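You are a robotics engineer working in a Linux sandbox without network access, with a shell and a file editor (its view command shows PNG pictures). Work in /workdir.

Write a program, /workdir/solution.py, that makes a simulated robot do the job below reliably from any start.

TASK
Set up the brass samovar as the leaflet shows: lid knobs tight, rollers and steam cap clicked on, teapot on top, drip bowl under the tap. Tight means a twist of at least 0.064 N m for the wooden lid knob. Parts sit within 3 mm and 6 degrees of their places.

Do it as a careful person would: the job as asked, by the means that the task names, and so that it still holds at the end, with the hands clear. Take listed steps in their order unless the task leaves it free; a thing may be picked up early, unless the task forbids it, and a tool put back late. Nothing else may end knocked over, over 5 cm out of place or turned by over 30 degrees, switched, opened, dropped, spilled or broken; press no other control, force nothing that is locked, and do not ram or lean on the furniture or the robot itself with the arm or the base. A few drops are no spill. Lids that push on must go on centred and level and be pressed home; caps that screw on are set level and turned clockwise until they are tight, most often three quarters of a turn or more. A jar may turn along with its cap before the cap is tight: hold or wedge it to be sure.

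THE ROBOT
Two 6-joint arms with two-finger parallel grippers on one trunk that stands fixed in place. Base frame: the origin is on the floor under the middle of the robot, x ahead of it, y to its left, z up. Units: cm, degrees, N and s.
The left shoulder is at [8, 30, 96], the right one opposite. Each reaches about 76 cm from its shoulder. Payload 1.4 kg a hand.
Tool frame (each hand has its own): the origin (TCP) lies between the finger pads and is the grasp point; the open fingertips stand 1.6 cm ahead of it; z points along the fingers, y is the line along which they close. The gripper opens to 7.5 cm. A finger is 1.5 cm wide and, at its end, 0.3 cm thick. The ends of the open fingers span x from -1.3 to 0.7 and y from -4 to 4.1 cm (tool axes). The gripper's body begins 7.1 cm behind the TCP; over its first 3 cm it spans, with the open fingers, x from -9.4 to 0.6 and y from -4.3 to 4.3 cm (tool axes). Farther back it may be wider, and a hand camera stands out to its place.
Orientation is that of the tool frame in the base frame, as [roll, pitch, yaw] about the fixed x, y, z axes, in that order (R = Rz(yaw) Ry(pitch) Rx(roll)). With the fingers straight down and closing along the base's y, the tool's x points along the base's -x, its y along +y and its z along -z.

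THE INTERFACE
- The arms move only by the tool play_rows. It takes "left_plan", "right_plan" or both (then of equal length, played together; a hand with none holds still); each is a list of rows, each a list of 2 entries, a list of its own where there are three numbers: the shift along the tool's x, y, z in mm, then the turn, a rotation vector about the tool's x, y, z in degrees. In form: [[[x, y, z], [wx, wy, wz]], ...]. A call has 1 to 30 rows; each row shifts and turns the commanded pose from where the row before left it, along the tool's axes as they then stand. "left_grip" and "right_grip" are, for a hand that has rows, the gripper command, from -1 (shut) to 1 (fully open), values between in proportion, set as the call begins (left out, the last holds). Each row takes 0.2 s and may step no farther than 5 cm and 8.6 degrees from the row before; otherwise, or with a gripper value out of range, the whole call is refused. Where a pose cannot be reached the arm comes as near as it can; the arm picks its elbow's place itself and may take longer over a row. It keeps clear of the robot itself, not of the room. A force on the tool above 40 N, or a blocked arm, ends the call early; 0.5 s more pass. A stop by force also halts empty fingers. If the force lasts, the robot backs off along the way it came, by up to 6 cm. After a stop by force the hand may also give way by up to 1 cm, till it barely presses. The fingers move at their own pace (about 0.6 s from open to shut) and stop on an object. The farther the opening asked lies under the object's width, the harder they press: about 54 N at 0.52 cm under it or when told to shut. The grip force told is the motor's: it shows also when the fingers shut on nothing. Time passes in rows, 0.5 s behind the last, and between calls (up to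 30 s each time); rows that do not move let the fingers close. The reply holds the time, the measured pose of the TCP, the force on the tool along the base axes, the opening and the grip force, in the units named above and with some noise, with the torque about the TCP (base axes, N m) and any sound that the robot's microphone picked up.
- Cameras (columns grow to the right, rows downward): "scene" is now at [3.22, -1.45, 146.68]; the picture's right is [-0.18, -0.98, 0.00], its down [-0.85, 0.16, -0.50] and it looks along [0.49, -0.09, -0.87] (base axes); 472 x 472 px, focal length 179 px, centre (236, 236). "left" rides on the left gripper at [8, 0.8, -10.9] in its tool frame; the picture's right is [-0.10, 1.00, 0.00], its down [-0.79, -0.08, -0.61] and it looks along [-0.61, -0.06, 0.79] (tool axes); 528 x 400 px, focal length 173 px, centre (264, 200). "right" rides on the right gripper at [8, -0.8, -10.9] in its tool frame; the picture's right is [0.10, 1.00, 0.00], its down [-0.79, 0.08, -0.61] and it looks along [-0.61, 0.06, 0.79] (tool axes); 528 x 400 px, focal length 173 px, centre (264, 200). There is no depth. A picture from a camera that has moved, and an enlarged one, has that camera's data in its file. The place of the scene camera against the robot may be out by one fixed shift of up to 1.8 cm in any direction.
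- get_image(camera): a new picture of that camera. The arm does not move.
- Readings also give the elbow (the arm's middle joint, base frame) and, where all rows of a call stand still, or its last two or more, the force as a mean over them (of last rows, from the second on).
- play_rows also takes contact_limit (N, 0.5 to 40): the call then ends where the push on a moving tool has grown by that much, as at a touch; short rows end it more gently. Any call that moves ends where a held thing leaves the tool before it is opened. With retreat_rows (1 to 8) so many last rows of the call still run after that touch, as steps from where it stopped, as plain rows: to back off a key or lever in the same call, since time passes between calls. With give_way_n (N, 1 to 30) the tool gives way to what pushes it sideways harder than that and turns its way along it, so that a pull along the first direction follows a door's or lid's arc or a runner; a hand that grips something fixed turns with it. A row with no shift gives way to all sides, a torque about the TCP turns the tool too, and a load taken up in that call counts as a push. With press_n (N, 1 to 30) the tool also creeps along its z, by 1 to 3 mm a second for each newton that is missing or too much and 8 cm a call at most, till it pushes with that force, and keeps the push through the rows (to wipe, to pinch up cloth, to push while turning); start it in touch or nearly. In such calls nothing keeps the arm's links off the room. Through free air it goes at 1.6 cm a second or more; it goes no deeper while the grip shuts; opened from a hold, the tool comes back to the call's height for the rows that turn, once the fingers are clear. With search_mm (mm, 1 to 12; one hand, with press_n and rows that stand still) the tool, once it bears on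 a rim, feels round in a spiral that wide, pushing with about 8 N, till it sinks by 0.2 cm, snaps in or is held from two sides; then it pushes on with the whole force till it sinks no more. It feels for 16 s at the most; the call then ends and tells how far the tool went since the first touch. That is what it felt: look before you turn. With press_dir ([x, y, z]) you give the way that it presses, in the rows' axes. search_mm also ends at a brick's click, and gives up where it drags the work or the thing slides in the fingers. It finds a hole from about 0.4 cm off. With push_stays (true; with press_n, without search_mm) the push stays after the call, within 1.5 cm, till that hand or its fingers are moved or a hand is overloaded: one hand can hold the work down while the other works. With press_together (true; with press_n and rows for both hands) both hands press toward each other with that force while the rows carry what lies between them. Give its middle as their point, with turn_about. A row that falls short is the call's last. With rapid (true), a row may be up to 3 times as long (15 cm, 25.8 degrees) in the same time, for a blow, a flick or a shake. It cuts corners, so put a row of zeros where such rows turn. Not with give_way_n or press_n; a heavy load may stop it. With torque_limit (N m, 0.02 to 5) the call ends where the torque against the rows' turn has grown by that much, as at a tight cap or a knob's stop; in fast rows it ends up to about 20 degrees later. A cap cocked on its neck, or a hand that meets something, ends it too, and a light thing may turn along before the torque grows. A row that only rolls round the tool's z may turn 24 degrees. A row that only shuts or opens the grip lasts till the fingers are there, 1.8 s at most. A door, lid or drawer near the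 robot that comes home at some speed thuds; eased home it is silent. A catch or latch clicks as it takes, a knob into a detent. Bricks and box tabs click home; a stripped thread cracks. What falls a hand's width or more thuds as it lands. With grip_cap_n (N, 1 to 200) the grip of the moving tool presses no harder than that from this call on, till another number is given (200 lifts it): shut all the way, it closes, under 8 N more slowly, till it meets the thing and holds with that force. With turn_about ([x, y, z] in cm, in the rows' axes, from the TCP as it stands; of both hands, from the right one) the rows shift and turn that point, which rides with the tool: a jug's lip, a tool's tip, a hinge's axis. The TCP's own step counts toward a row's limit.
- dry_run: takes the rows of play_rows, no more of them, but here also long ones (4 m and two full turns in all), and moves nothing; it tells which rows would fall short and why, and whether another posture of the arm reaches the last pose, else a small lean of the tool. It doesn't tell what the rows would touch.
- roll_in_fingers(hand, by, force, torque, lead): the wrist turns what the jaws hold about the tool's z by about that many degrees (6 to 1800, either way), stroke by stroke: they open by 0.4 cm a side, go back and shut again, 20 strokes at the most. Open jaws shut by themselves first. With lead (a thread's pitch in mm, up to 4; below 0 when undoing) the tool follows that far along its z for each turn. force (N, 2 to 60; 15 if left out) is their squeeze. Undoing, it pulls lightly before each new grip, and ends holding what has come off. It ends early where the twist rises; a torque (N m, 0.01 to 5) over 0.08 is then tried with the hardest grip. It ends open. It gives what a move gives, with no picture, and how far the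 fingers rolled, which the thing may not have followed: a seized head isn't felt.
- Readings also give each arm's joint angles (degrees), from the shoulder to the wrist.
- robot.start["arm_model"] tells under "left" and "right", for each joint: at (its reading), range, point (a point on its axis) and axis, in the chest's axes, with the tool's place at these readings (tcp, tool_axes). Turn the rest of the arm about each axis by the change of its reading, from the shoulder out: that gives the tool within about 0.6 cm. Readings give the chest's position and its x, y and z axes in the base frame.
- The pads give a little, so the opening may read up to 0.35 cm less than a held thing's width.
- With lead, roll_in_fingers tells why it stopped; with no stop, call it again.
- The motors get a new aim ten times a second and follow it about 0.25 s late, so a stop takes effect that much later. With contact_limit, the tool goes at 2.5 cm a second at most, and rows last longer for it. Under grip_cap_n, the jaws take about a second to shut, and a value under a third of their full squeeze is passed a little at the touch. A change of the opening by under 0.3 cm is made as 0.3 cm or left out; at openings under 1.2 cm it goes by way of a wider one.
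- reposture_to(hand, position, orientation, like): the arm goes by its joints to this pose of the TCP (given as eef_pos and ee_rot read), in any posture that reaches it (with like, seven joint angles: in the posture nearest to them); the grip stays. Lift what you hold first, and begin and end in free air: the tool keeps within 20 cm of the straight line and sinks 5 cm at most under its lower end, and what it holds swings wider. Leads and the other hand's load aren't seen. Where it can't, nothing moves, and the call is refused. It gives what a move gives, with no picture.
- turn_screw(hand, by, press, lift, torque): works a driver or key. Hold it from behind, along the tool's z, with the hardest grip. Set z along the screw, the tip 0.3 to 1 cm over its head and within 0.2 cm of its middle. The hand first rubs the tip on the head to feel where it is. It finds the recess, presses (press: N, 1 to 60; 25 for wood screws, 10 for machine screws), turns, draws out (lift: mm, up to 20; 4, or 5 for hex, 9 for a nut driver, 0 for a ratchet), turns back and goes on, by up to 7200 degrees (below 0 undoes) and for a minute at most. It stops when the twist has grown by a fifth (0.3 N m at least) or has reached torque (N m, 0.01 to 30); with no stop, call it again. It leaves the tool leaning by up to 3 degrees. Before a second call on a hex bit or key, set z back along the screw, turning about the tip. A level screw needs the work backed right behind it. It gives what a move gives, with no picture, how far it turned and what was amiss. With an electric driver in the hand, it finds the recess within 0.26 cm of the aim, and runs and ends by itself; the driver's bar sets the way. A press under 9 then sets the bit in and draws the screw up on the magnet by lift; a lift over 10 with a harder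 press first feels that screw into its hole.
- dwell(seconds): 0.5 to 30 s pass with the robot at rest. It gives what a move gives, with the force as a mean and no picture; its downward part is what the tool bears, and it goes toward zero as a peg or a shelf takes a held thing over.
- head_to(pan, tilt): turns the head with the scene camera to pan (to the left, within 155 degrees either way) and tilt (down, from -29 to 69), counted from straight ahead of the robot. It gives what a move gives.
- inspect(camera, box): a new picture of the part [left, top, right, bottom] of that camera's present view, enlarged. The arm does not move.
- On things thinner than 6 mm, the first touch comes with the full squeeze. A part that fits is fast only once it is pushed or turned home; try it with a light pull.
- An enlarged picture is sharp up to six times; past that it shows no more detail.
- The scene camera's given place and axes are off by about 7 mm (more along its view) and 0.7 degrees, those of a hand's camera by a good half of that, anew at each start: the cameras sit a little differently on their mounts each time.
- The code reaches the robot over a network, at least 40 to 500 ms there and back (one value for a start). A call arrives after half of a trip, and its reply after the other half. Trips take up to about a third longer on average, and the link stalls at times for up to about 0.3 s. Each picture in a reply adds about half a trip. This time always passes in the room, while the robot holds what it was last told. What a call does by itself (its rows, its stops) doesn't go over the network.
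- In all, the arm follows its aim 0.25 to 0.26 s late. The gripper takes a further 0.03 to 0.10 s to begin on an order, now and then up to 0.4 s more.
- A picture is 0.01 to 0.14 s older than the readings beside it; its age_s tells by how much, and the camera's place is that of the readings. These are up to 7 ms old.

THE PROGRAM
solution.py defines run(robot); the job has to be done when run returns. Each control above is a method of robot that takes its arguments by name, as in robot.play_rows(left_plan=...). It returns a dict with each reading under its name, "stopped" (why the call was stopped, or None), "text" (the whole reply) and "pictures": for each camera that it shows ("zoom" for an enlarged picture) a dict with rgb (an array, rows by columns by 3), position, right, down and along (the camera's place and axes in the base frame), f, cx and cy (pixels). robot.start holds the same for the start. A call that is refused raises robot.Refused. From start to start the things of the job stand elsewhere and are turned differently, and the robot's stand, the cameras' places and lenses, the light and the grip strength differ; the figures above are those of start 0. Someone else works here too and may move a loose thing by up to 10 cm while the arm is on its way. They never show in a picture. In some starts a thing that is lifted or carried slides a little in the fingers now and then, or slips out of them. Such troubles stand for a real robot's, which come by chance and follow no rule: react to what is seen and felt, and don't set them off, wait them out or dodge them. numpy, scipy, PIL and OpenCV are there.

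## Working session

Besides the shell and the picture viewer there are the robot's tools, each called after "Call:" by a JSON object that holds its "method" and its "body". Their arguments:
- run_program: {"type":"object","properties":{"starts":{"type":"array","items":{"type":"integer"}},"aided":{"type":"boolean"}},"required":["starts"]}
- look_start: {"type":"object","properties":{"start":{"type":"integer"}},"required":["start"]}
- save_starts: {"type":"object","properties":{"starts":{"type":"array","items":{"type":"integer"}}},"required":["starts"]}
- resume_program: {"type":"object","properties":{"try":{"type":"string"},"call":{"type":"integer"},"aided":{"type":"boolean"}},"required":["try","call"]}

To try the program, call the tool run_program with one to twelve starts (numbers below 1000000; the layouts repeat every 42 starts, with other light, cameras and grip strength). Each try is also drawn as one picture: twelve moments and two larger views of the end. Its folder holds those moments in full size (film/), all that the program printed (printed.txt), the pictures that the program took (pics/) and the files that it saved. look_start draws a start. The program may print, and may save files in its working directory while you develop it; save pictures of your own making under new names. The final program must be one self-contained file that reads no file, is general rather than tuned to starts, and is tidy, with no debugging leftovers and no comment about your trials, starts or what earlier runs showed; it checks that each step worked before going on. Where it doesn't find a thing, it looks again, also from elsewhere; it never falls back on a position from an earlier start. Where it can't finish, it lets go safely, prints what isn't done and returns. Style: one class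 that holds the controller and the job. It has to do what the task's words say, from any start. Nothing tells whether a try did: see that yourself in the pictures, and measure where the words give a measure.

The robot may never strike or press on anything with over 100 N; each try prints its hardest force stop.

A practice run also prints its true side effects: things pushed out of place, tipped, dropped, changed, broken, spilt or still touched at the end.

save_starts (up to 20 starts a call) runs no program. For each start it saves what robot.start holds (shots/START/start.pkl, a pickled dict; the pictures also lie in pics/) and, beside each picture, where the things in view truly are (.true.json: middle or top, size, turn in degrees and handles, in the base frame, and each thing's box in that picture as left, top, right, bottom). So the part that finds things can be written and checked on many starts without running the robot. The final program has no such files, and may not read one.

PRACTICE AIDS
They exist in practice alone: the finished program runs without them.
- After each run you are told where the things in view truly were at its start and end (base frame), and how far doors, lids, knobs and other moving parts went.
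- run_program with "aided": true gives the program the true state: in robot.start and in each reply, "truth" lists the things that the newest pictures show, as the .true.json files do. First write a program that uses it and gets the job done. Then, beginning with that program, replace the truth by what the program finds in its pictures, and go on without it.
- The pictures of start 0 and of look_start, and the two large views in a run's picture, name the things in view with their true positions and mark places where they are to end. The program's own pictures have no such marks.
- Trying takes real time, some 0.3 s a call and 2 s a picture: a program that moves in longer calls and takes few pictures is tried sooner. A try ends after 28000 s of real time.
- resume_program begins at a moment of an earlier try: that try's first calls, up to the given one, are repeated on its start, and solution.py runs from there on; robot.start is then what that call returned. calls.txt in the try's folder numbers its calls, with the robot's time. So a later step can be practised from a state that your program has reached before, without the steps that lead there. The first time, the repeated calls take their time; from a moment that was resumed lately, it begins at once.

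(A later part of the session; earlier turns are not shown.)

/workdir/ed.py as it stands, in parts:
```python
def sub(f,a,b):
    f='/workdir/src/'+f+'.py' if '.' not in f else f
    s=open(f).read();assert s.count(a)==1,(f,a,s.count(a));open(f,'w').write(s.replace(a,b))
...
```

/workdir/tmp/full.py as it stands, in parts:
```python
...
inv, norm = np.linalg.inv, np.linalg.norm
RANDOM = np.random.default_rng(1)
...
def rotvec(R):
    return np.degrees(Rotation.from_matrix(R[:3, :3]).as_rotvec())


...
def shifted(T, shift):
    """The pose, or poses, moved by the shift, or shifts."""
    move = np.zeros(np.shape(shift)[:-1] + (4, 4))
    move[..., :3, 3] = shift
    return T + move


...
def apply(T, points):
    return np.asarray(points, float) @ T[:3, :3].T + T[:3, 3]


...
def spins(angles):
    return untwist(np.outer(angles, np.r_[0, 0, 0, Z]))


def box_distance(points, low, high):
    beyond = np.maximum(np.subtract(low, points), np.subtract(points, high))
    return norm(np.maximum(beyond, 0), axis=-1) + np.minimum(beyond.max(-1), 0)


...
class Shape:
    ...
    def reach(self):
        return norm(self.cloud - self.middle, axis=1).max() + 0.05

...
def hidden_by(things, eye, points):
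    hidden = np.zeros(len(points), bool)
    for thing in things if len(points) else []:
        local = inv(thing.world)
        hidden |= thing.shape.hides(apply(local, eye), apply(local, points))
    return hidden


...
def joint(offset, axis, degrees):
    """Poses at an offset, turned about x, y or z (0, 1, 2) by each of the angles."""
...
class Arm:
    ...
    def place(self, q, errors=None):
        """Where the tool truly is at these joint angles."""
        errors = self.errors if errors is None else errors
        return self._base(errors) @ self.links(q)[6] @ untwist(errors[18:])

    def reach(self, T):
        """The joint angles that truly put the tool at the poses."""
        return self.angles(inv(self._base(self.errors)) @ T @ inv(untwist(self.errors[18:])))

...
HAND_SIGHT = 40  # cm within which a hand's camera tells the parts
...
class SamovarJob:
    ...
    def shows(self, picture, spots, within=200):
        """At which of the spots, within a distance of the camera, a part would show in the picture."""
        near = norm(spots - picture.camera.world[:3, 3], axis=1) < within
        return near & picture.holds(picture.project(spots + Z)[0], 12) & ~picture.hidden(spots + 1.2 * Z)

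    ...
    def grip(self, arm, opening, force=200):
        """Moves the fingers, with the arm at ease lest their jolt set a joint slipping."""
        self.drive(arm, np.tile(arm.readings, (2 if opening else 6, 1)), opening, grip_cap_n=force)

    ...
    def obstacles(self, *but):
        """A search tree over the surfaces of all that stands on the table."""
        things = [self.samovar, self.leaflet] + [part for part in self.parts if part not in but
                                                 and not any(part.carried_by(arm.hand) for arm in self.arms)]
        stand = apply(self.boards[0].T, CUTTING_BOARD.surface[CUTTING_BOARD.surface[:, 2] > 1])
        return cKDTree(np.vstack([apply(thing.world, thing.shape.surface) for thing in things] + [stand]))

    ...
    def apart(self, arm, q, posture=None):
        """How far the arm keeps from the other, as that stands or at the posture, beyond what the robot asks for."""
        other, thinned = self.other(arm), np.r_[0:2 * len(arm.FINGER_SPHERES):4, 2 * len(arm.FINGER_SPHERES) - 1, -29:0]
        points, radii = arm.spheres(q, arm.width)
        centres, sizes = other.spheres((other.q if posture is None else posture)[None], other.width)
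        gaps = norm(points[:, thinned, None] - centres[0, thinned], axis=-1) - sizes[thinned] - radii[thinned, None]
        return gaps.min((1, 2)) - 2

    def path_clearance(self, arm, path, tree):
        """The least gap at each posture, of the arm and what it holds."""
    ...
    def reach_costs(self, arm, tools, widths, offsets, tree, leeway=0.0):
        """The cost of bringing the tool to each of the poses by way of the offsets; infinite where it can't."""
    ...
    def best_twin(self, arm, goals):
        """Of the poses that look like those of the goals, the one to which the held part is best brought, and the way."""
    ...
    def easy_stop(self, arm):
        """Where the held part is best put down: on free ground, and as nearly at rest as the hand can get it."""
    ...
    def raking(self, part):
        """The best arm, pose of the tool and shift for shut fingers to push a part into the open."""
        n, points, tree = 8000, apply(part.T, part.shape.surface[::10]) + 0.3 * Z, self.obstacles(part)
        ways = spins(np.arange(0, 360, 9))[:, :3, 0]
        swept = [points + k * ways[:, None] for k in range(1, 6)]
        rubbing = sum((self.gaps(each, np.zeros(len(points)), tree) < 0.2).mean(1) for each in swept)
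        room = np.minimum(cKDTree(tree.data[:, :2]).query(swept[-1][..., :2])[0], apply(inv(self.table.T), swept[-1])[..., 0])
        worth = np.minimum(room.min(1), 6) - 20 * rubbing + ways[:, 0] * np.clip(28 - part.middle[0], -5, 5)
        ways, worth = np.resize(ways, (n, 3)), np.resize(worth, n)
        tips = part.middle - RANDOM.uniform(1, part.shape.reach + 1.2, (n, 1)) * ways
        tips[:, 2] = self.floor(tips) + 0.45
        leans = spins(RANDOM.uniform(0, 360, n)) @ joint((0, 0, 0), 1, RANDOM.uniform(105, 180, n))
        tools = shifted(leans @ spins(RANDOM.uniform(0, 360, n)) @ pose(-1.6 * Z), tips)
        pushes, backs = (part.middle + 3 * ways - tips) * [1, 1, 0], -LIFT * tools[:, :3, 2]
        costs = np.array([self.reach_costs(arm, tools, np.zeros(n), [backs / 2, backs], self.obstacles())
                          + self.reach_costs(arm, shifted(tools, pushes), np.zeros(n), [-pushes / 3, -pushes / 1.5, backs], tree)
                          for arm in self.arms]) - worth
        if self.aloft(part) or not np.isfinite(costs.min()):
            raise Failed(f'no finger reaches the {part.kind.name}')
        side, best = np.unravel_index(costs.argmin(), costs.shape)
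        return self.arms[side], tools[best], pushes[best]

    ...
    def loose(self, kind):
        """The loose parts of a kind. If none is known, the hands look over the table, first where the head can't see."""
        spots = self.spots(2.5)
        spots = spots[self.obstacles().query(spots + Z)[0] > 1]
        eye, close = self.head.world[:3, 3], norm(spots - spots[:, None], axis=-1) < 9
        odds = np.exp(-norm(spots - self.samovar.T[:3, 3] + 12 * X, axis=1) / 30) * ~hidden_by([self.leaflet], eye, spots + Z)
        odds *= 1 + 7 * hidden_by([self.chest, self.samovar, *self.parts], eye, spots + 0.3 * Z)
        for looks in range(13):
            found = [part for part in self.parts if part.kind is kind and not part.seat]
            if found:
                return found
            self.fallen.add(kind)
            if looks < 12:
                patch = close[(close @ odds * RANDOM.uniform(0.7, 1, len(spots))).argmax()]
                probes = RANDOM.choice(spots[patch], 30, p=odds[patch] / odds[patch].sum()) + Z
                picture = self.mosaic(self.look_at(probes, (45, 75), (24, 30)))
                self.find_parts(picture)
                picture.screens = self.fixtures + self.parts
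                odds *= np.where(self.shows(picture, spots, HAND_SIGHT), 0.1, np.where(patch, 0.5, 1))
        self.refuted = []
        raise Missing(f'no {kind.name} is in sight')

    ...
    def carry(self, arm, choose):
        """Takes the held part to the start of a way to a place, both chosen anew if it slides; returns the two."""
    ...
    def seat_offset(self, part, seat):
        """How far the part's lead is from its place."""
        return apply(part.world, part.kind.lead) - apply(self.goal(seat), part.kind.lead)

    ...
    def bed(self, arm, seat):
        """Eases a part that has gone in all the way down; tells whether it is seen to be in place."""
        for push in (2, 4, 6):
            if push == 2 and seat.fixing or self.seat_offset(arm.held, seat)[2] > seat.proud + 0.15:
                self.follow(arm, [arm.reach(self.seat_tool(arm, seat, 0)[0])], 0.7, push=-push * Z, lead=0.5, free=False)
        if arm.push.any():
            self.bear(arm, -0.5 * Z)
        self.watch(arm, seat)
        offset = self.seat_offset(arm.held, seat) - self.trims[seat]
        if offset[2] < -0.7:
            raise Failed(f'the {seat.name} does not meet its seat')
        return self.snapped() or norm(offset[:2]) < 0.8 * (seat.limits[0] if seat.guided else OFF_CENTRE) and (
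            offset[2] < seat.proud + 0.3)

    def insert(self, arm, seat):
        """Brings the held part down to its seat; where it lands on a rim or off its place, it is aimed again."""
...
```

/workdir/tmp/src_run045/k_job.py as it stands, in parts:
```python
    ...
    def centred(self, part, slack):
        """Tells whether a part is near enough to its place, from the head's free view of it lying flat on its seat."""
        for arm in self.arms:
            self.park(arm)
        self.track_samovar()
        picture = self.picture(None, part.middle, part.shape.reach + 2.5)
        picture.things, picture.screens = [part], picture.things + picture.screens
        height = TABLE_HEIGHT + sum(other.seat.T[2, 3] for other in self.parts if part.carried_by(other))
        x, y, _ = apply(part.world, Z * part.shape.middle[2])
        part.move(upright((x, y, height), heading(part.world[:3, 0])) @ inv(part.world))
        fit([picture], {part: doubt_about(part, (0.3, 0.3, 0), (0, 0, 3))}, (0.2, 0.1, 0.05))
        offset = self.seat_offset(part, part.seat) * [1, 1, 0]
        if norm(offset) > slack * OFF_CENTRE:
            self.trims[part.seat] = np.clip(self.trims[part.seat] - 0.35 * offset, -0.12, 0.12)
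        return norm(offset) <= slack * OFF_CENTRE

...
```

```bash
cd /workdir; sed -n 301,573p src/k_job.py; cat src/f_head.py
```

```text
            self.insert(arm, seat)
            if seat.fixing == 'click':
                self.click(arm, seat)
        except Failed:
            if not (arm.held and seat.fixing == 'click' and self.snapped()):
                raise
        if seat.fixing:
            self.fixed.add(seat)
        try:
            self.release(arm)
        finally:
            part.set(seat, self.carrier(seat))

    # ------------------------------------------------------------ checking parts

    def sits(self, part, slack):
        """Looks at a part that has been let go on its seat, and tells whether it sits right, its turn aside."""
        lid = part.parent if part.seat.fixing else part
        if lid is self.carrier(SEATS[4]) is not self.samovar:
            self.lid_turn(lid)
        else:
            self.track_samovar()
        pictures = self.views(part.middle, part.shape.reach + 2.5)
        self.ground(part, pictures[0])
        free = {part: doubt_about(part, [0.15] * 3, [2, 2, 4]) if self.aloft(part) else self.resting_doubt(part, 0.15, 4)}
        self.observe(pictures, free)
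        if seek(pictures, part, doubt_about(part, [0.3] * 3, [4, 4, 15])):
            self.observe(pictures, free)
        seen = any(support > 0.33 and count > 15 for support, count in (picture.support(part) for picture in pictures))
        return seen and (self.misfit(part, part.seat) < slack * part.seat.limits).all()

    def centred(self, part, slack):
        """Tells whether a part is near enough to its place, from the head's free view of it lying flat on its seat."""
        for arm in self.arms:
            self.park(arm)
        self.track_samovar()
        picture = self.picture(None, part.middle, part.shape.reach + 2.5)
        picture.things, picture.screens = [part], picture.things + picture.screens
        height = TABLE_HEIGHT + sum(other.seat.T[2, 3] for other in self.parts if part.carried_by(other))
        x, y, _ = apply(part.world, Z * part.shape.middle[2])
        part.move(upright((x, y, height), heading(part.world[:3, 0])) @ inv(part.world))
        fit([picture], {part: doubt_about(part, (0.3, 0.3, 0), (0, 0, 3))}, (0.2, 0.1, 0.05))
        offset, play = self.seat_offset(part, part.seat) * [1, 1, 0], (part.parent.world - self.samovar.T)[:3, 3] * [1, 1, 0]
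        good = norm(offset) <= slack * OFF_CENTRE and norm([offset + play / 2, offset - play / 2], axis=1).max() <= OFF_AXIS
        if not good:
            self.trims[part.seat] = np.clip(self.trims[part.seat] - 0.35 * offset, -0.12, 0.12)
        return good

    def shake(self, seat):
        """Notes that the parts which work at this seat may have shaken are to be checked again."""
        for part in self.parts:
            part.checked &= part.kind not in seat.shakes

    def confirm(self, part):
        """Makes sure that a part sits right, by a second look if need be, and turns it to its place."""
        seat, probes = part.seat, apply(part.world, part.shape.surface[::20])
        screens = [thing for thing in [self.samovar, *self.parts] if thing is not part]
        if all(hidden_by(screens, arm.camera.world[:3, 3], probes).mean() > 0.7 for arm in self.watchers(part.middle)):
            self.look_at(probes, (30, 60), (19, 25))
        for _ in range(6):
            slack = 1.3 if self.covers(part) else 1
            sits = self.sits(part, slack)
            if not sits or abs(self.misturn(part)) > slack * MISTURN and part.kind is not LID:
                self.look_at(probes, (30, 60), (19, 25))
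                sits = self.sits(part, slack)
            if not (sits and (seat.guided or self.centred(part, slack))):
                part.unset()
                raise Failed(f'the {seat.name} does not sit right')
            if abs(self.misturn(part)) < slack * MISTURN:
                part.checked = True
                return
            self.uncover(part)
            self.shake(seat)
            self.turn_home(part)
        raise Failed(f'the {seat.name} does not turn to its place')

    def turn_home(self, part):
        """Turns a part toward its place where it stands."""
        kind, angle = part.kind, np.clip(-self.misturn(part), -30, 30)
        moves = np.array([turned(np.eye(4), Z * share * angle, part.world[:3, 3]) for share in np.linspace(0, 1, 9)])
        grip, self.scene = kind.grips[0], self.obstacles(part)
        costs, tools = self.hold_costs(kind, part.world, [LIFT * Z], [each is grip for each in kind.grips])
        tree = self.obstacles(*(other for other in self.parts if other.carried_by(part)))
        costs += [self.reach_costs(arm, moves[-1] @ poses, np.full(len(poses), grip.opening), [], tree)
                  for arm, poses in zip(self.arms, tools)]
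        if not np.isfinite(costs.min()):
            raise Failed(f'there is no room to turn the {kind.name}')
        side, hold = np.unravel_index(costs.argmin(), costs.shape)
        arm, tool = self.arms[side], tools[side, hold]
        self.hover(arm, tool, grip.opening)
        self.settle(arm, shifted(tool, 2 * Z), within=0.5)
        self.follow(arm, [arm.reach(tool)], 0.8)
        self.settle(arm, tool, within=0.18)
        self.grip(arm, 0, 12)
        start = shifted(tool, Z * (arm.hand.T[2, 3] - tool[2, 3]))
        self.sweep_arc(arm, moves @ start)
        beyond = np.clip(angle - rotvec(arm.hand.T @ inv(start))[2], -3, 3)
        if abs(beyond) > 1.2:
            self.sweep_arc(arm, [arm.hand.T, turned(moves[-1] @ start, Z * beyond / 2, part.world[:3, 3])])
        part.move(moves[-1])
        self.bear(arm)
        self.grip(arm, grip.opening)
        self.back_off(arm, LIFT * Z)

    # ------------------------------------------------------------ screwing

    def lid_turn(self, lid):
        """Measures by how many degrees the lid has turned from its place."""
        self.track_samovar()
        pictures = self.views(lid.middle + Z, 8)
        for extent in (45, 12):
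            snap(pictures, lid, grid_moves(lid.world, (0, 0, 0, 0, 0, extent), np.ones(6)), 0.15)
            self.observe(pictures, {lid: [0.03, 0.03, 0.02, 0.2, 0.2, 2]}, (0.15, 0.07))
        return self.misturn(lid)

    def twirl(self, arm, knob, tools, firm):
        """Turns a knob by one stroke, and returns how far it has dragged the hand.

        It runs down in a light grip, which slips before the samovar would rock; then the grip is firm.
        """
        tip, step, last, drag = Z * TURNING.depth, 0, len(tools) - 1, 0.0
        self.settle(arm, tools[0], tip, 0.4)
        self.grip(arm, 0, np.clip(14 + (knob.turned - THREAD) / 80, 14, 20) if firm else 2)
        start, onward = apply(arm.hand.T, tip), unit(np.cross(knob.middle - knob.parent.middle, Z))
        tools = shifted(tools, Z * (start - apply(tools[0], tip))[2])
        while step < last and drag < TIGHT_DRAG + 0.35:
            if abs(arm.width - TURNING.width) > 0.4:
                knob.checked = False
                raise Failed(f'the fingers lost the {knob.seat.name}')
            onto = min(step + (last if not firm else 3 if drag < 0.4 else 1), last)
            self.sweep_arc(arm, tools[step:onto + 1], push=-0.5 * Z)
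            step, drag = onto, firm * (apply(arm.hand.T, tip) - start) @ onward
        knob.turned += 5 * step
        knob.T = shifted(knob.seat.T, Z * knob.seat.proud * max(1 - knob.turned / THREAD, 0))
        if drag > 0.3:
            knob.parent.move(turned(np.eye(4), -Z * np.degrees(drag / 4.6), knob.parent.middle))
            self.bear(arm)
        self.grip(arm, TURNING.opening, 8)
        return step, drag

    def tighten(self, knob):
        """Screws a knob down, stroke by stroke, until it is tight or the lid has to be turned back.

        The joints' friction hides so small a twist as is asked. But a tight knob takes the loose lid along.
        It then drags the hand against the arm's springiness, or slips in the firm grip; either takes well
        over that twist. A long drag counts as two signs of stalling, a wide turn of the lid as one.
        """
        lid, seat = knob.parent, knob.seat
        before, lid.checked = self.lid_turn(lid), False
        arm, stroke = self.stroke(knob)
        step = len(stroke) // 2

        def tools():
            return shifted(stroke, self.goal(seat)[:3, 3])

        self.hover(arm, tools()[step], TURNING.opening, 2.5)
        self.settle(arm, shifted(tools()[step], 2 * Z), Z * TURNING.depth, 0.6)
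        self.follow(arm, [arm.reach(tools()[step])], 0.8)
        for count in range(1600 // (5 * len(stroke))):
            firm = knob.turned > THREAD - 80
            back = tools()[[step, *range(step, -1, -1), 0]]
            self.sweep_arc(arm, [back[0], *shifted(back, 0.55 * Z), shifted(back[-1], 0.2 * Z), back[-1]])
            step, drag = self.twirl(arm, knob, tools(), firm)
            if knob.turned > THREAD - 80 or count % 2:
                after = self.lid_turn(lid)
                knob.stalls += firm * (2 if drag > TIGHT_DRAG and before - after > 7 else before - after > 10)
                before = after
                if knob.stalls >= 2 or abs(after) > 18:
                    break
        self.back_off(arm, 2.5 * Z - 2 * arm.hand.T[:3, 2])
        self.confirm(knob)
        sunk = self.seat_offset(knob, seat)[2] < 0.17
        knob.fast = knob.stalls >= (2 if sunk else 4)
        if knob.turned > 2 * THREAD and not sunk and knob.stalls < 2:
            knob.unset()
            self.fixed.discard(seat)
            raise Failed(f'the thread of the {seat.name} does not catch')

    # ------------------------------------------------------------ the job

    def begin(self):
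        """Parks the arms, finds what is on the table and learns the errors of arms and cameras."""
        for arm in self.arms:
            arm.camera.T = inv(arm.links(self.first_readings[arm])[6]) @ camera_pose(self.robot.start['pictures'][arm.name])
            self.resync(arm)
            self.follow(arm, [arm.PARKED], 4, 7.5)
        self.take(self.robot.head_to(pan=RANDOM.uniform(-4, 4), tilt=RANDOM.uniform(54, 58)))
        self.head.parent.T = camera_pose(self.robot.get_image(camera='scene')['pictures']['scene'])
        picture = self.mosaic()
        self.find_fixtures(picture)
        for arm in self.arms:
            self.calibrate(arm)
            self.park(arm)
        self.find_parts(picture)

    def seated(self, seat):
        return next((part for part in self.parts if part.seat is seat), None)

    def open_seats(self):
        """The seats, in the leaflet's order, whose parts are yet to be set, checked or tightened."""
        return [seat for seat in SEATS if not ((part := self.seated(seat)) and part.checked and part.fast)]

    def do_step(self, seat):
        """Sets, checks and tightens a part."""
        if not self.seated(seat):
            self.set_part(seat)
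            self.shake(seat)
        part = self.seated(seat)
        if not part.checked:
            self.confirm(part)
        if not part.fast:
            self.tighten(part)

    def clear_hand(self, arm, keep=None):
        """Frees a hand from whatever it is at. What it holds is put down, unless it is of the kind to keep."""
        self.resync(arm)
        if arm.held and arm.width < 0.05:
            self.lose(arm)
        if not arm.held and arm.width < 6:
            self.grip(arm, arm.width + 1)
        if self.path_clearance(arm, arm.q[None], self.obstacles())[0] < 1 or self.under_tap(arm):
            self.withdraw(arm, LIFT * Z if arm.held else 2.5 * Z - 1.5 * arm.hand.T[:3, 2])
        if arm.held:
            arm.chances -= 1
            if arm.held.kind is not keep or arm.chances < 0:
                self.put_down(arm)
        if not arm.held:
            self.park(arm)

    def recover(self, seat):
        """Clears the hands after a step has failed, and looks where things are now."""
        for arm in sorted(self.arms, key=lambda arm: bool(arm.held)):
            self.clear_hand(arm, seat.kind)
        self.track_samovar()
        picture = self.picture(None, self.samovar.middle + 5 * Z, 18)
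        for part in self.parts:
            support, count = picture.support(part)
            part.checked &= count < 25 or support > 0.22
        if len(self.parts) < len(KINDS) and not any(arm.held for arm in self.arms):
            self.find_parts(self.mosaic())

    def run(self):
        """Does the job in the leaflet's order, tries again where a step fails, and tells what isn't done."""
        tries, troubled, troubles = Counter(), False, (Failed, self.robot.Refused, ValueError, LookupError, cv2.error)
        while self.open_seats() and tries[seat := self.open_seats()[0]] < TRIES:
            tries[seat] += 1
            try:
                if not self.parts:
                    self.begin()
                elif troubled:
                    self.recover(seat)
                troubled = False
                self.do_step(seat)
                if seat not in self.open_seats():
                    print(f'The {seat.name} is in place.')
            except troubles as trouble:
                troubled = True
                tries[seat] += 6 * isinstance(trouble, Missing)
                self.report(trouble)
        for arm in sorted(self.arms, key=lambda arm: bool(arm.held)) if self.parts else ():
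            try:
                self.clear_hand(arm)
            except troubles as trouble:
                self.report(trouble)
        left = ', '.join(seat.name for seat in self.open_seats())
        print(f'Not done: {left}.' if left else 'The samovar is set up.')

    def report(self, trouble):
        print(f'Trouble: {trouble}.')


def run(robot):
    SamovarJob(robot).run()


# ---------------------------------------------------------------- the controller and the job

class Failed(Exception):
    """A step did not work out."""


class Missing(Failed):
    """A part is nowhere to be seen."""


class Seat:
    """The place of a part on its carrier.

    rims are the heights over that place at which the part enters something. A way is the offsets that
    it passes on coming there. A part stands proud until it is fixed, and is guided if the seat centres it.
    The limits are those of its misfit. Setting it shakes some kinds of parts that were set before.
    askew are other turns at which it may go in, to be turned to its place afterwards.
    """

    def __init__(self, name, kind, carrier, T, rims, fixing=None, ways=None, guided=True, shakes=(), askew=()):
        self.name, self.kind, self.carrier, self.T, self.rims, self.fixing = name, kind, carrier, T, rims, fixing
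        self.ways = np.array(ways or [[Z * (rims[0] + 1.5)]])
        self.guided, self.shakes, self.askew = guided, shakes, askew
        self.proud = {'screw': 0.27, 'click': 0.1, None: 0.0}[fixing]
        self.limits = np.array([0.5, 0.5, 12] if fixing else [0.35, 0.26, 4.5])


LIFT, HOVER = 4.0, 0.6  # cm over a grip's place, and over a rim
HAND_SIGHT = 40  # cm within which a hand's camera tells the parts
OFF_CENTRE, MISTURN = 0.18, 3  # cm and degrees by which a part may be off its place
OFF_AXIS = 0.26  # cm by which it may be off it at the most, reckoned from its carrier or from the samovar
CLICK_FORCE = 26  # N
THREAD, TIGHT_DRAG = 1080, 0.6  # a knob's degrees till it is down, and the cm that it drags the hand when tight
TRIES = 20  # for each seat
UNDER_TAP = [1.8 * Z - np.outer(np.linspace(5, 0, 5), turn(Z * yaw)[0]) for yaw in (0, -45, 45, -90, 90)]
SEATS = [Seat('left roller', ROLLER, None, pose((-3.15, 9.4, 15), turn(Y * 90)), [1.0], 'click'),
         Seat('right roller', ROLLER, None, pose((-3.15, -9.4, 15), turn(Y * 90)), [1.0], 'click'),
         Seat('tap key', KEY, None, pose((-9.82, 0, 7.6)), [2.1], shakes=(BOWL,), askew=(-55, -28, 28, 55)),
         Seat('ring lid', LID, None, pose((0, 0, 16.6)), [3.5, 0.65], askew=(-56, -28, 28, 56)),
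         Seat('left knob', KNOB, LID, pose((0, 4.61, 1.08)), [1.0], 'screw'),
         Seat('right knob', KNOB, LID, pose((0, -4.61, 1.08)), [1.0], 'screw'),
         Seat('steam cap', STEAM_CAP, LID, pose((-4.63, 0, 1.08)), [0.8], 'click', shakes=(LID, KEY)),
         Seat('flue cap', FLUE_CAP, None, pose((0, 0, 19.96)), [0.68]),
         Seat('crown', CROWN, LID, pose((0, 0, 1.07)), [3.8, 1.35], shakes=(LID,)),
         Seat('teapot', TEAPOT, CROWN, pose((0, 0, 5.28)), [0.75], guided=False),
         Seat('teapot lid', TEAPOT_LID, TEAPOT, pose((0, 0, 6.2)), [0.6], shakes=(TEAPOT,)),
         Seat('drip bowl', BOWL, None, pose((-12.9, 0, 0)), [0.0], ways=UNDER_TAP, guided=False,
              shakes=(KEY, LID, TEAPOT, TEAPOT_LID))]


class SamovarJob:
    """Holds what is known of the robot and the table, and does the job.

    fallen are the kinds of parts that may lie in odd ways. begun are the seats to which a part has been
    brought, and fixed those on which one has clicked or been put on its thread. trims shift the aim at a
    seat against the way in which its part has ended off centre.
    """

    def __init__(self, robot):
        self.robot = robot
        self.arms = Arm('left'), Arm('right')
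        self.head = Frame(np.eye(4), parent=Frame(np.eye(4)))
        self.fixtures, self.boards, self.parts, self.refuted, self.casts, self.heard = [], [], [], [], {}, ''
        self.fallen, self.begun, self.fixed = set(), set(), set()
        self.trims = {seat: np.zeros(3) for seat in SEATS}
        self.take(robot.start)
        self.first_readings = {arm: arm.readings for arm in self.arms}

    def other(self, arm):
        return self.arms[arm is self.arms[0]]
```

```bash
cd /workdir; grep -n "def hidden" -A14 solution.py; awk 'length>124{print FILENAME": "FNR": "length": "$0}' src/*.py; sed -n 1,30p src/a_geom.py
```

```text
485:def hidden_by(things, eye, points):
486-    hidden = np.zeros(len(points), bool)
487-    for thing in things if len(points) else []:
488-        local = inv(thing.world)
489-        hidden |= thing.shape.hides(apply(local, eye), apply(local, points))
490-    return hidden
491-
492-
493-class Picture:
494-    """One picture, the frame of its camera, and the things whose edges or bulk show in it."""
495-
496-    def __init__(self, data, camera, things=(), screens=()):
497-        self.rgb, self.f = data['rgb'], data['f']
498-        self.centre = np.array([data['cx'], data['cy']]) - 0.5
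499-        self.size = np.array(self.rgb.shape[1::-1])
--
548:    def hidden(self, points, but=None):
549-        things = [thing for thing in dict.fromkeys(self.things + self.screens) if thing is not but]
550-        return hidden_by(things, self.camera.world[:3, 3], points)
551-
552-    def edges(self, thing):
553-        """The thing's visible edge points: place, pixel, outward pixel normal, depth, outline or not."""
554-        T, eye = thing.world, self.camera.world[:3, 3]
555-        points, tangents, normals, outline = thing.shape.edges(apply(inv(T), eye))
556-        points, tangents, normals = apply(T, points), tangents @ T[:3, :3].T, normals @ T[:3, :3].T
557-        pixels, depth = self.project(points)
558-        along = self.project(points + 0.01 * tangents)[0] - pixels
559-        keep = self.holds(pixels) & (depth > 2) & (norm(along, axis=1) * depth > 0.002 * self.f)
560-        index = np.flatnonzero(keep)
561-        index = index[~self.hidden(points[index] + 0.03 * normals[index])]
562-        # One point for every few pixels is enough.
src/d_fit.py: 79: 125:         low, high = (np.clip(pixel + k * radius * self.f / depth, [0, 0] + 8 * (k > 0) * np.ones(2), self.size - 8 * (k < 0))
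src/d_fit.py: 82: 126:         rgb = cv2.resize(self.rgb[low[1]:high[1], low[0]:high[0]], tuple((high - low) // scale), interpolation=cv2.INTER_AREA)
src/e_arm.py: 147: 126:             self.doubt = self.doubt * np.outer(fade, fade) + np.diag((1 - fade ** 2) * np.r_[[0] * 18, self.LOCAL_DOUBT] ** 2)
src/i_plan.py: 19: 128:         gaps = [box_distance(local, (0, 0, -60), (length, half, 0)), box_distance(local, (0, half + 6, -60), (length, 200, 28)),
src/i_plan.py: 60: 129:             return all((self.path_clearance(arm, path[k::4], tree) >= needed[k::4]).all() for k in (2, 0, 1, 3) if k < len(path))
src/i_plan.py: 69: 128:             q = arm.reach(shifted(arm.place(toward), shift)) + RANDOM.normal(size=6) * np.r_[0, 0, 0, 1, 1, 2] * min(k / 10, 12)
src/i_plan.py: 149: 131:         """The next leg of a part's best way to its seat, or anywhere: cost, arm, hold, tool at the start, and the stop or None."""
src/i_plan.py: 184: 127:         poses = (spins(np.arange(0, 360, 20))[:, None] @ joint((0, 0, 0), 1, np.arange(90, 230, 4)) @ part.T).reshape(-1, 4, 4)
src/i_plan.py: 202: 126:         room = np.minimum(cKDTree(tree.data[:, :2]).query(swept[-1][..., :2])[0], apply(inv(self.table.T), swept[-1])[..., 0])
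src/i_plan.py: 211: 129:                           + self.reach_costs(arm, shifted(tools, pushes), np.zeros(n), [-pushes / 3, -pushes / 1.5, backs], tree)
src/j_look.py: 94: 127:             cameras = sight @ joint((0, 0, 0), 2, RANDOM.uniform(-25, 25, n)) @ joint((0, 0, 0), 0, -RANDOM.uniform(16, 34, n))
src/j_look.py: 104: 126:                 good = good[np.minimum(self.path_clearance(arm, q[good], tree), self.apart(arm, q[good], posture)) > 1.9][:50]
src/j_look.py: 175: 126:         odds = np.exp(-norm(spots - self.samovar.T[:3, 3] + 12 * X, axis=1) / 30) * ~hidden_by([self.leaflet], eye, spots + Z)
src/k_job.py: 32: 126:             if norm(apply(part.T, grip.middle) - apply(planned, grip.middle)) > 1 or norm(rotvec(part.T @ inv(planned))) > 15:
src/k_job.py: 98: 128:         stop, _ = self.carry(arm, lambda: (self.easy_stop(arm), way) if stop is None else self.best_twin(arm, [(stop, way, 0)]))
src/k_job.py: 257: 125:                     stray = np.clip(stray + (self.trims[seat] - self.seat_offset(arm.held, seat)) * [0.5, 0.5, 0], -0.4, 0.4)
src/k_job.py: 343: 125:         offset, play = self.seat_offset(part, part.seat) * [1, 1, 0], (part.parent.world - self.samovar.T)[:3, 3] * [1, 1, 0]
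"""Sets up a brass samovar as its leaflet shows, with two arms and three cameras.

Every part has a shape model whose edges are fitted to the pictures. That gives the true pose of
the parts and of the hands, which the arms' own readings miss by millimetres and degrees.
Units are cm, degrees and N; poses are 4x4 matrices in the base frame unless told otherwise.
"""
import itertools
from collections import Counter
from functools import cached_property

import cv2
import numpy as np
from scipy.spatial import ConvexHull, cKDTree
from scipy.spatial.transform import Rotation

X, Y, Z = np.eye(3)
inv, norm = np.linalg.inv, np.linalg.norm
RANDOM = np.random.default_rng(1)


# ---------------------------------------------------------------- geometry

def unit(v):
    v = np.asarray(v, float)
    return v / (norm(v, axis=-1, keepdims=True) + 1e-12)


def turn(vector):
    """Rotation matrix of a rotation vector in degrees."""
    return cv2.Rodrigues(np.radians(np.asarray(vector, float)))[0]
```

```bash
cd /workdir; sed -n 74,88p src/d_fit.py; sed -n 143,149p src/e_arm.py; cat ed.py; grep -n "def hides" -A22 src/b_shape.py
```

```text
        self.grain = 2 + 2 * np.sqrt(np.median((self.tensor[..., 0] + self.tensor[..., 2])[::4, ::4]))

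    def cut(self, middle, radius, things, scale=1):
        """The part of the picture about a place, with other things in it."""
        pixel, depth = self.project(middle)
        low, high = (np.clip(pixel + k * radius * self.f / depth, [0, 0] + 8 * (k > 0) * np.ones(2), self.size - 8 * (k < 0))
                     .astype(int) for k in (-1, 1))
        high -= (high - low) % scale
        rgb = cv2.resize(self.rgb[low[1]:high[1], low[0]:high[0]], tuple((high - low) // scale), interpolation=cv2.INTER_AREA)
        cx, cy = (self.centre + 0.5 - low) / scale
        return Picture(dict(rgb=rgb, f=self.f / scale, cx=cx, cy=cy, cast=self.cast), self.camera, things,
                       self.things + self.screens)

    def project(self, points):
        local = apply(inv(self.camera.world), points)
    def moved_to(self, readings):
        if self.readings is not None:
            fade = np.r_[np.ones(18), [np.exp(-max(norm(readings - self.readings) - 0.3, 0) / 40)] * 6]
            self.errors *= fade
            self.doubt = self.doubt * np.outer(fade, fade) + np.diag((1 - fade ** 2) * np.r_[[0] * 18, self.LOCAL_DOUBT] ** 2)
        self.readings, self.q = readings, self.true_angles(readings)
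        self.hand.T = self.expected = self.place(self.q)
def sub(f,a,b):
    f='/workdir/src/'+f+'.py' if '.' not in f else f
    s=open(f).read();assert s.count(a)==1,(f,a,s.count(a));open(f,'w').write(s.replace(a,b))
def between(f,a,b,new):
    f='/workdir/src/'+f+'.py' if '.' not in f else f
    s=open(f).read();i=s.index(a);j=s.index(b,i) if b else len(s);open(f,'w').write(s[:i]+new+s[j:])
105:    def hides(self, eye, points):
106-        """Which of the points the solid hides from the eye."""
107-        hidden = np.zeros(len(points), bool)
108-        middle, reach = self.middle, self.reach
109-        rays = points - eye
110-        along = np.clip(rays @ (middle - eye) / (rays ** 2).sum(1), 0, 1)
111-        near = norm(eye + along[:, None] * rays - middle, axis=1) < reach
112-        rays, hit = rays[near], np.zeros(near.sum(), bool)
113-        if not len(rays):
114-            return hidden
115-        with np.errstate(divide='ignore', invalid='ignore'):
116-            if len(self.cones):
117-                offset, axis = eye - self.cones[:, :3], self.cones[:, 3:6]
118-                rise, radius, slope = self.cones[:, 6:].T
119-                h0, dh = (offset * axis).sum(1), rays @ axis.T
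120-                r0, dr = radius + slope * h0, slope * dh
121-                a = (rays ** 2).sum(1)[:, None] - dh ** 2 - dr ** 2
122-                b = rays @ offset.T - h0 * dh - r0 * dr
123-                root = np.sqrt(b * b - a * ((offset ** 2).sum(1) - h0 ** 2 - r0 ** 2))
124-                for t in ((-b - root) / a, (-b + root) / a):
125-                    k = (h0 + t * dh) / rise
126-                    hit |= ((t > 0) & (t < 1) & (k >= 0) & (k <= 1)).any(1)
127-            for planes in self.blocks:
```

```bash
cd /workdir; cp -r src tmp/src_before050; cat > tmp/w.py <<'EOF'
import sys; sys.path.insert(0,'/workdir')
from ed import *
sub('d_fit', """        low, high = (np.clip(pixel + k * radius * self.f / depth, [0, 0] + 8 * (k > 0) * np.ones(2), self.size - 8 * (k < 0))
                     .astype(int) for k in (-1, 1))
        high -= (high - low) % scale
        rgb = cv2.resize(self.rgb[low[1]:high[1], low[0]:high[0]], tuple((high - low) // scale), interpolation=cv2.INTER_AREA)
""", """        half = radius * self.f / depth
        low, high = np.clip(pixel - half, 0, self.size - 8).astype(int), np.clip(pixel + half, 8, self.size).astype(int)
        high -= (high - low) % scale
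        size = tuple((high - low) // scale)
        rgb = cv2.resize(self.rgb[low[1]:high[1], low[0]:high[0]], size, interpolation=cv2.INTER_AREA)
""")
sub('e_arm', """            self.doubt = self.doubt * np.outer(fade, fade) + np.diag((1 - fade ** 2) * np.r_[[0] * 18, self.LOCAL_DOUBT] ** 2)
""", """            fresh = (1 - fade ** 2) * np.r_[[0] * 18, self.LOCAL_DOUBT] ** 2
            self.doubt = self.doubt * np.outer(fade, fade) + np.diag(fresh)
""")
sub('i_plan', """        gaps = [box_distance(local, (0, 0, -60), (length, half, 0)), box_distance(local, (0, half + 6, -60), (length, 200, 28)),
""", """        gaps = [box_distance(local, (0, 0, -60), (length, half, 0)),
                box_distance(local, (0, half + 6, -60), (length, 200, 28)),
""")
sub('i_plan', """            return all((self.path_clearance(arm, path[k::4], tree) >= needed[k::4]).all() for k in (2, 0, 1, 3) if k < len(path))
""", """            return all((self.path_clearance(arm, path[k::4], tree) >= needed[k::4]).all()
                       for k in (2, 0, 1, 3) if k < len(path))
""")
sub('i_plan', """            q = arm.reach(shifted(arm.place(toward), shift)) + RANDOM.normal(size=6) * np.r_[0, 0, 0, 1, 1, 2] * min(k / 10, 12)
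""", """            q = arm.reach(shifted(arm.place(toward), shift))
            q = q + RANDOM.normal(size=6) * np.r_[0, 0, 0, 1, 1, 2] * min(k / 10, 12)
""")
sub('i_plan', '''        """The next leg of a part's best way to its seat, or anywhere: cost, arm, hold, tool at the start, and the stop or None."""
''', '''        """The next leg of a part's best way to its seat, or anywhere.

        Returns the cost, the arm, the hold, the tool's pose at the start, and the stop or None.
        """
''')
sub('i_plan', """        poses = (spins(np.arange(0, 360, 20))[:, None] @ joint((0, 0, 0), 1, np.arange(90, 230, 4)) @ part.T).reshape(-1, 4, 4)
""", """        tools = spins(np.arange(0, 360, 20))[:, None] @ joint((0, 0, 0), 1, np.arange(90, 230, 4))
        poses = (tools @ part.T).reshape(-1, 4, 4)
""")
sub('i_plan', """        room = np.minimum(cKDTree(tree.data[:, :2]).query(swept[-1][..., :2])[0], apply(inv(self.table.T), swept[-1])[..., 0])
""", """        ends = swept[-1]
        room = np.minimum(cKDTree(tree.data[:, :2]).query(ends[..., :2])[0], apply(inv(self.table.T), ends)[..., 0])
""")
sub('i_plan', """        costs = np.array([self.reach_costs(arm, tools, np.zeros(n), [backs / 2, backs], self.obstacles())
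                          + self.reach_costs(arm, shifted(tools, pushes), np.zeros(n), [-pushes / 3, -pushes / 1.5, backs], tree)
""", """        shut, passed = np.zeros(n), [-pushes / 3, -pushes / 1.5, backs]
        costs = np.array([self.reach_costs(arm, tools, shut, [backs / 2, backs], self.obstacles())
                          + self.reach_costs(arm, shifted(tools, pushes), shut, passed, tree)
""")
sub('j_look', """            cameras = sight @ joint((0, 0, 0), 2, RANDOM.uniform(-25, 25, n)) @ joint((0, 0, 0), 0, -RANDOM.uniform(16, 34, n))
""", """            roll, dip = RANDOM.uniform(-25, 25, n), RANDOM.uniform(16, 34, n)
            cameras = sight @ joint((0, 0, 0), 2, roll) @ joint((0, 0, 0), 0, -dip)
""")
sub('j_look', """                good = good[np.minimum(self.path_clearance(arm, q[good], tree), self.apart(arm, q[good], posture)) > 1.9][:50]
""", """                gaps = np.minimum(self.path_clearance(arm, q[good], tree), self.apart(arm, q[good], posture))
                good = good[gaps > 1.9][:50]
""")
sub('j_look', """        odds = np.exp(-norm(spots - self.samovar.T[:3, 3] + 12 * X, axis=1) / 30) * ~hidden_by([self.leaflet], eye, spots + Z)
""", """        odds = np.exp(-norm(spots - self.samovar.T[:3, 3] + 12 * X, axis=1) / 30)
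        odds *= ~hidden_by([self.leaflet], eye, spots + Z)
""")
sub('j_look', """                odds *= np.where(self.shows(picture, spots, HAND_SIGHT), 0.1, np.where(patch, 0.5, 1))
""", """                seen = np.all([self.shows(picture, spots + shift, HAND_SIGHT) for shift in (X, -X, Y, -Y)], 0)
                odds *= np.where(seen, 0.1, np.where(patch, 0.5, 1))
""")
sub('k_job', """            if norm(apply(part.T, grip.middle) - apply(planned, grip.middle)) > 1 or norm(rotvec(part.T @ inv(planned))) > 15:
""", """            moved = norm(apply(part.T, grip.middle) - apply(planned, grip.middle))
            if moved > 1 or norm(rotvec(part.T @ inv(planned))) > 15:
""")
sub('k_job', """        stop, _ = self.carry(arm, lambda: (self.easy_stop(arm), way) if stop is None else self.best_twin(arm, [(stop, way, 0)]))
""", """
        def choose():
            return (self.easy_stop(arm), way) if stop is None else self.best_twin(arm, [(stop, way, 0)])

        stop, _ = self.carry(arm, choose)
""")
sub('k_job', """                    stray = np.clip(stray + (self.trims[seat] - self.seat_offset(arm.held, seat)) * [0.5, 0.5, 0], -0.4, 0.4)
""", """                    offset = self.seat_offset(arm.held, seat) - self.trims[seat]
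                    stray = np.clip(stray - offset * [0.5, 0.5, 0], -0.4, 0.4)
""")
sub('k_job', """        offset, play = self.seat_offset(part, part.seat) * [1, 1, 0], (part.parent.world - self.samovar.T)[:3, 3] * [1, 1, 0]
""", """        offset = self.seat_offset(part, part.seat) * [1, 1, 0]
        play = (part.parent.world - self.samovar.T)[:3, 3] * [1, 1, 0]
""")
EOF
python3 tmp/w.py; python3 -c "import dv"; awk 'length>120{n++} length>124{m++} END{print n,m}' tmp/full.py; python3 -m pyflakes tmp/full.py 2>&1 | head; time OMP_NUM_THREADS=1 python3 dry.py 21 3 7 2>&1 | tail -30
```

```text
17 
python3.13: No module named pyflakes
21 [39. -3.] |0 L0.0t10>e78 |1 L4.8t25v R0.0t5>e87 |2 L1.0t23>e99 |3 L0.3t20>e70 |4 L0.1t23>e78 str80 th |5 L2.9t38[noview]>e56 str80 th |6 R0.5t7[r4 0s]>e88 |7 R0.1t23>e76 |8 R0.8t23>e72 |9 R0.1t30>e75 |10 R1.8t38[hit -0.5 travel]>e74 |11 R1.3t23[r3 3s][noview]>e81[r4 4s] :: The left roller is in place.
The right roller is in place.
T 73s
3 [42.  0.] |0 L0.0t10>e80 |1 L3.6t5v R0.6t20>e94 |2 L1.0t23>e103 |3 L0.2t20>e63 |4 L0.1t23>e78 stl80 th |5 L0.2t23>e59 str80 th |6 R0.8t15[r4 0s]>e74 |7 R0.1t23>e63 |8 R0.9t30>e83 |9 R1.2t50>e56 |10 R0.4t38>e66 |11 R0.7t22[r3 7s][noview]>e81 :: The left roller is in place.
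The right roller is in place.
T 74s
7 [ 42. -13.] |0 L0.1t5>e63 |1 R1.4t15>e81 |2 L6.9t32[r3 2s]>e130 th th |3 R0.2t15>e83 |4 L0.2t30>e66 stl80 th |5 L1.6t45>e59 str80 th |6 R0.0t7>e88 |7 R0.1t15>e78 |8 R0.7t23>e87 |9 R0.1t30>e82 |10 R1.7t38[r4 0s]>e91 |11 R0.1t30[r3 3s]>e111 :: The left roller is in place.
The right roller is in place.
T 75s
real	2m28.970s
user	3m29.877s
sys	0m10.259s
```

```bash
cd /workdir; cat dry.py
```

```text
"""dry.py S... : the whole job on true layouts with a kinematic stand-in for the robot (tests planning only). S>=100: layout S%20 with jittered parts"""
from tp import *
import dv,traceback
class Dry(SamovarJob):
    def follow(s,arm,corners,pace=3,opening=None,push=0*Z,lead=1,free=True):
        if np.isnan(corners).any(): raise Failed('out of reach')
        for q in corners:
            path=np.linspace(arm.q,q,12);g=min(x.min() for x in s.clearance(arm,path,arm.width,s.obstacles()))
            if g<-.25 and arm.width>arm.gw+.1:s.out+=f'[hit {g:.1f} {traceback.extract_stack()[-2].name}]'
            arm.moved_to(q)
        if opening:arm.opened_to(opening)
        s.n+=1
    def drive(s,arm,path,opening=None,**k): arm.moved_to(path[-1]);s.n+=1
    def route(s,arm,goal):
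        t=time.time();r=super().route(arm,goal);t=time.time()-t
        if t>2 or len(r)>3:s.out+=f'[r{len(r)} {t:.0f}s]'
        return r
    def viewpoint(s,*a):
        r=super().viewpoint(*a)
        if r is None:s.out+='[noview]'
        return r
    def put_down(s,arm,stop=None):
        p=arm.held;super().put_down(arm,stop);k=p.kind;t=angle_between(p.T[:3,2],Z);r=min(k.rests+k.falls,key=lambda r:abs(r-t+{'drip bowl':25,'flue cap':12,'teapot lid':12}.get(k.name,0)));m=p.middle
        M=min((shifted(k.resting(r,y),[m[0],m[1],s.floor(m)]) @ tw for y in np.arange(0,360,3) for tw in (k.twins if k.period==180 else [np.eye(4)])),key=lambda T:norm(rotvec(T@inv(p.T))) if k.period else angle_between(T[:3,2],p.T[:3,2]))
        p.T=shifted(M,Z*RANDOM.normal()*.04);s.out+='v' if stop is not None else f'(easy {t:.0f})'
    def resync(s,arm):pass
    def register(s,arm,*a):pass
    def track_samovar(s):pass
    def sight(s,arm,part):pass
    def check_hold(s,arm):
        if not hasattr(arm.held,'j'): arm.held.j=1;arm.held.T=pose(Z*arm.grasp.depth)@untwist(RANDOM.normal(size=6)*[.15,0,.15,1,2,1])@pose(-Z*arm.grasp.depth)@arm.held.T
    def watch(s,arm,seat):pass
    def examine(s,part): s.look_at(apply(part.T,part.shape.surface[::40]),(40,60),(19,25));part.examined=True
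    def pick(s,arm,part,hold,tool):
        s.w=arm.gw=part.kind.grips[hold].width;s.out+=f' {arm.name[0].upper()}{s.cost:.1f}t{angle_between(tool[:3,2],-Z):.0f}';part.__dict__.pop('j',0);return super().pick(arm,part,hold,tool)
    def plan(s,*a):
        r=super().plan(*a);s.cost=r[0];return r
    def grip(s,arm,opening,force=200): arm.opened_to(opening or s.w)
    def insert(s,arm,seat):
        for h in (seat.rims[0]+HOVER,0): s.follow(arm,[arm.reach(s.seat_tool(arm,seat,h)[0])])
        s.out+=f'>e{arm.q[2]:.0f}'
    def click(s,arm,seat):pass
    def centred(s,part,slack): [s.park(a) for a in s.arms];return True
    def sits(s,part,slack):return True
    def turn_home(s,part): s.out+=' th';s.w=part.kind.grips[0].width;[setattr(a,'gw',s.w) for a in s.arms];super().turn_home(part)
    def tighten(s,knob):
        arm,st=s.stroke(knob);s.out+=f' st{arm.name[0]}{5*len(st)}';arm.gw=2.15;s.hover(arm,shifted(st[len(st)//2],s.goal(knob.seat)[:3,3]),TURNING.opening,2.5);knob.fast=True
        p=knob.parent;p.move(turned(np.eye(4),-Z*12,p.middle));p.checked=False;knob.T=knob.seat.T
    def do_step(s,seat):
        if not s.seated(seat):s.out+=f' |{SEATS.index(seat)}'
        super().do_step(seat)
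    def recover(s,seat):
        for arm in sorted(s.arms,key=lambda a:bool(a.held)):s.clear_hand(arm,seat.kind)
    def report(s,t): s.out+=f' !!{t}' if isinstance(t,Failed) else traceback.format_exc()
    def open_seats(s): return [x for x in super().open_seats() if ONLY is None or SEATS.index(x) in ONLY]
dv.TRIES=7
ONLY=eval(os.environ.get('ONLY','None'))
def job(S):
    import io,contextlib
    J=world(S if S==21 else S%20);J.__class__=Dry;J.out='';J.n=0;t0=time.time();R=np.random.default_rng(S)
    for a in J.arms: a.camera.T=inv(a.links(J.first_readings[a])[6])@camera_pose(J.robot.start['pictures'][a.name]);a.gw=0
    J.robot.Refused=KeyError
    if S>=100:
        for p in J.parts: p.move(turned(np.eye(4),Z*R.uniform(0,360)*(p.kind is not ROLLER and p.kind is not TEAPOT),p.middle))
    for k in set(KINDS):
        while sum(p.kind is k for p in J.parts)<KINDS.count(k): J.parts.append(Part(k,shifted(k.resting(k.stops[0],0),[30,J.samovar.T[1,3]+5,74])))
    if ONLY:
        for seat in SEATS[:min(ONLY)]:
            p=[p for p in J.parts if p.kind is seat.kind and not p.seat][0];p.T=J.goal(seat);p.set(seat,J.carrier(seat))
    if os.environ.get('FALL'):
        seat=SEATS[ONLY[0]];p=[p for p in J.parts if p.kind is seat.kind and not p.seat][0];J.scene=J.obstacles(p)
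        while 1:
            c=np.r_[J.samovar.T[:2,3]+R.uniform([-22,-25],[4,25]),0];c[2]=J.floor(c)
            if J.scene.query(c+[[0,0,1],[0,0,3],[0,0,6]])[0].min()>p.shape.reach+.3 and c[0]>24 and J.floor(c,3)==J.floor(c,-3):break
        p.T=shifted(p.kind.resting(float(os.environ['FALL']),R.uniform(0,360)),c);J.out+=str(c[:2].round())
    with contextlib.redirect_stdout(io.StringIO()) as f: J.run()
    return f'{S} {J.samovar.T[:2,3].round()}{J.out} :: {f.getvalue().strip()[:60]} {time.time()-t0:.0f}s'
if __name__=='__main__':
    from multiprocessing import Pool
    for r in Pool(min(os.cpu_count(),8)).imap(job,[int(a) for a in sys.argv[1:]]):print(r,flush=True)
```

```bash
cd /workdir; cp tmp/full.py solution.py; cp solution.py tmp/solution_run050.py; grep -n "open(\|import \|print(" solution.py
```

```text
7:import itertools
8:from collections import Counter
9:from functools import cached_property
11:import cv2
12:import numpy as np
13:from scipy.spatial import ConvexHull, cKDTree
14:from scipy.spatial.transform import Rotation
2360:                    print(f'The {seat.name} is in place.')
2371:        print(f'Not done: {left}.' if left else 'The samovar is set up.')
2374:        print(f'Trouble: {trouble}.')
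```

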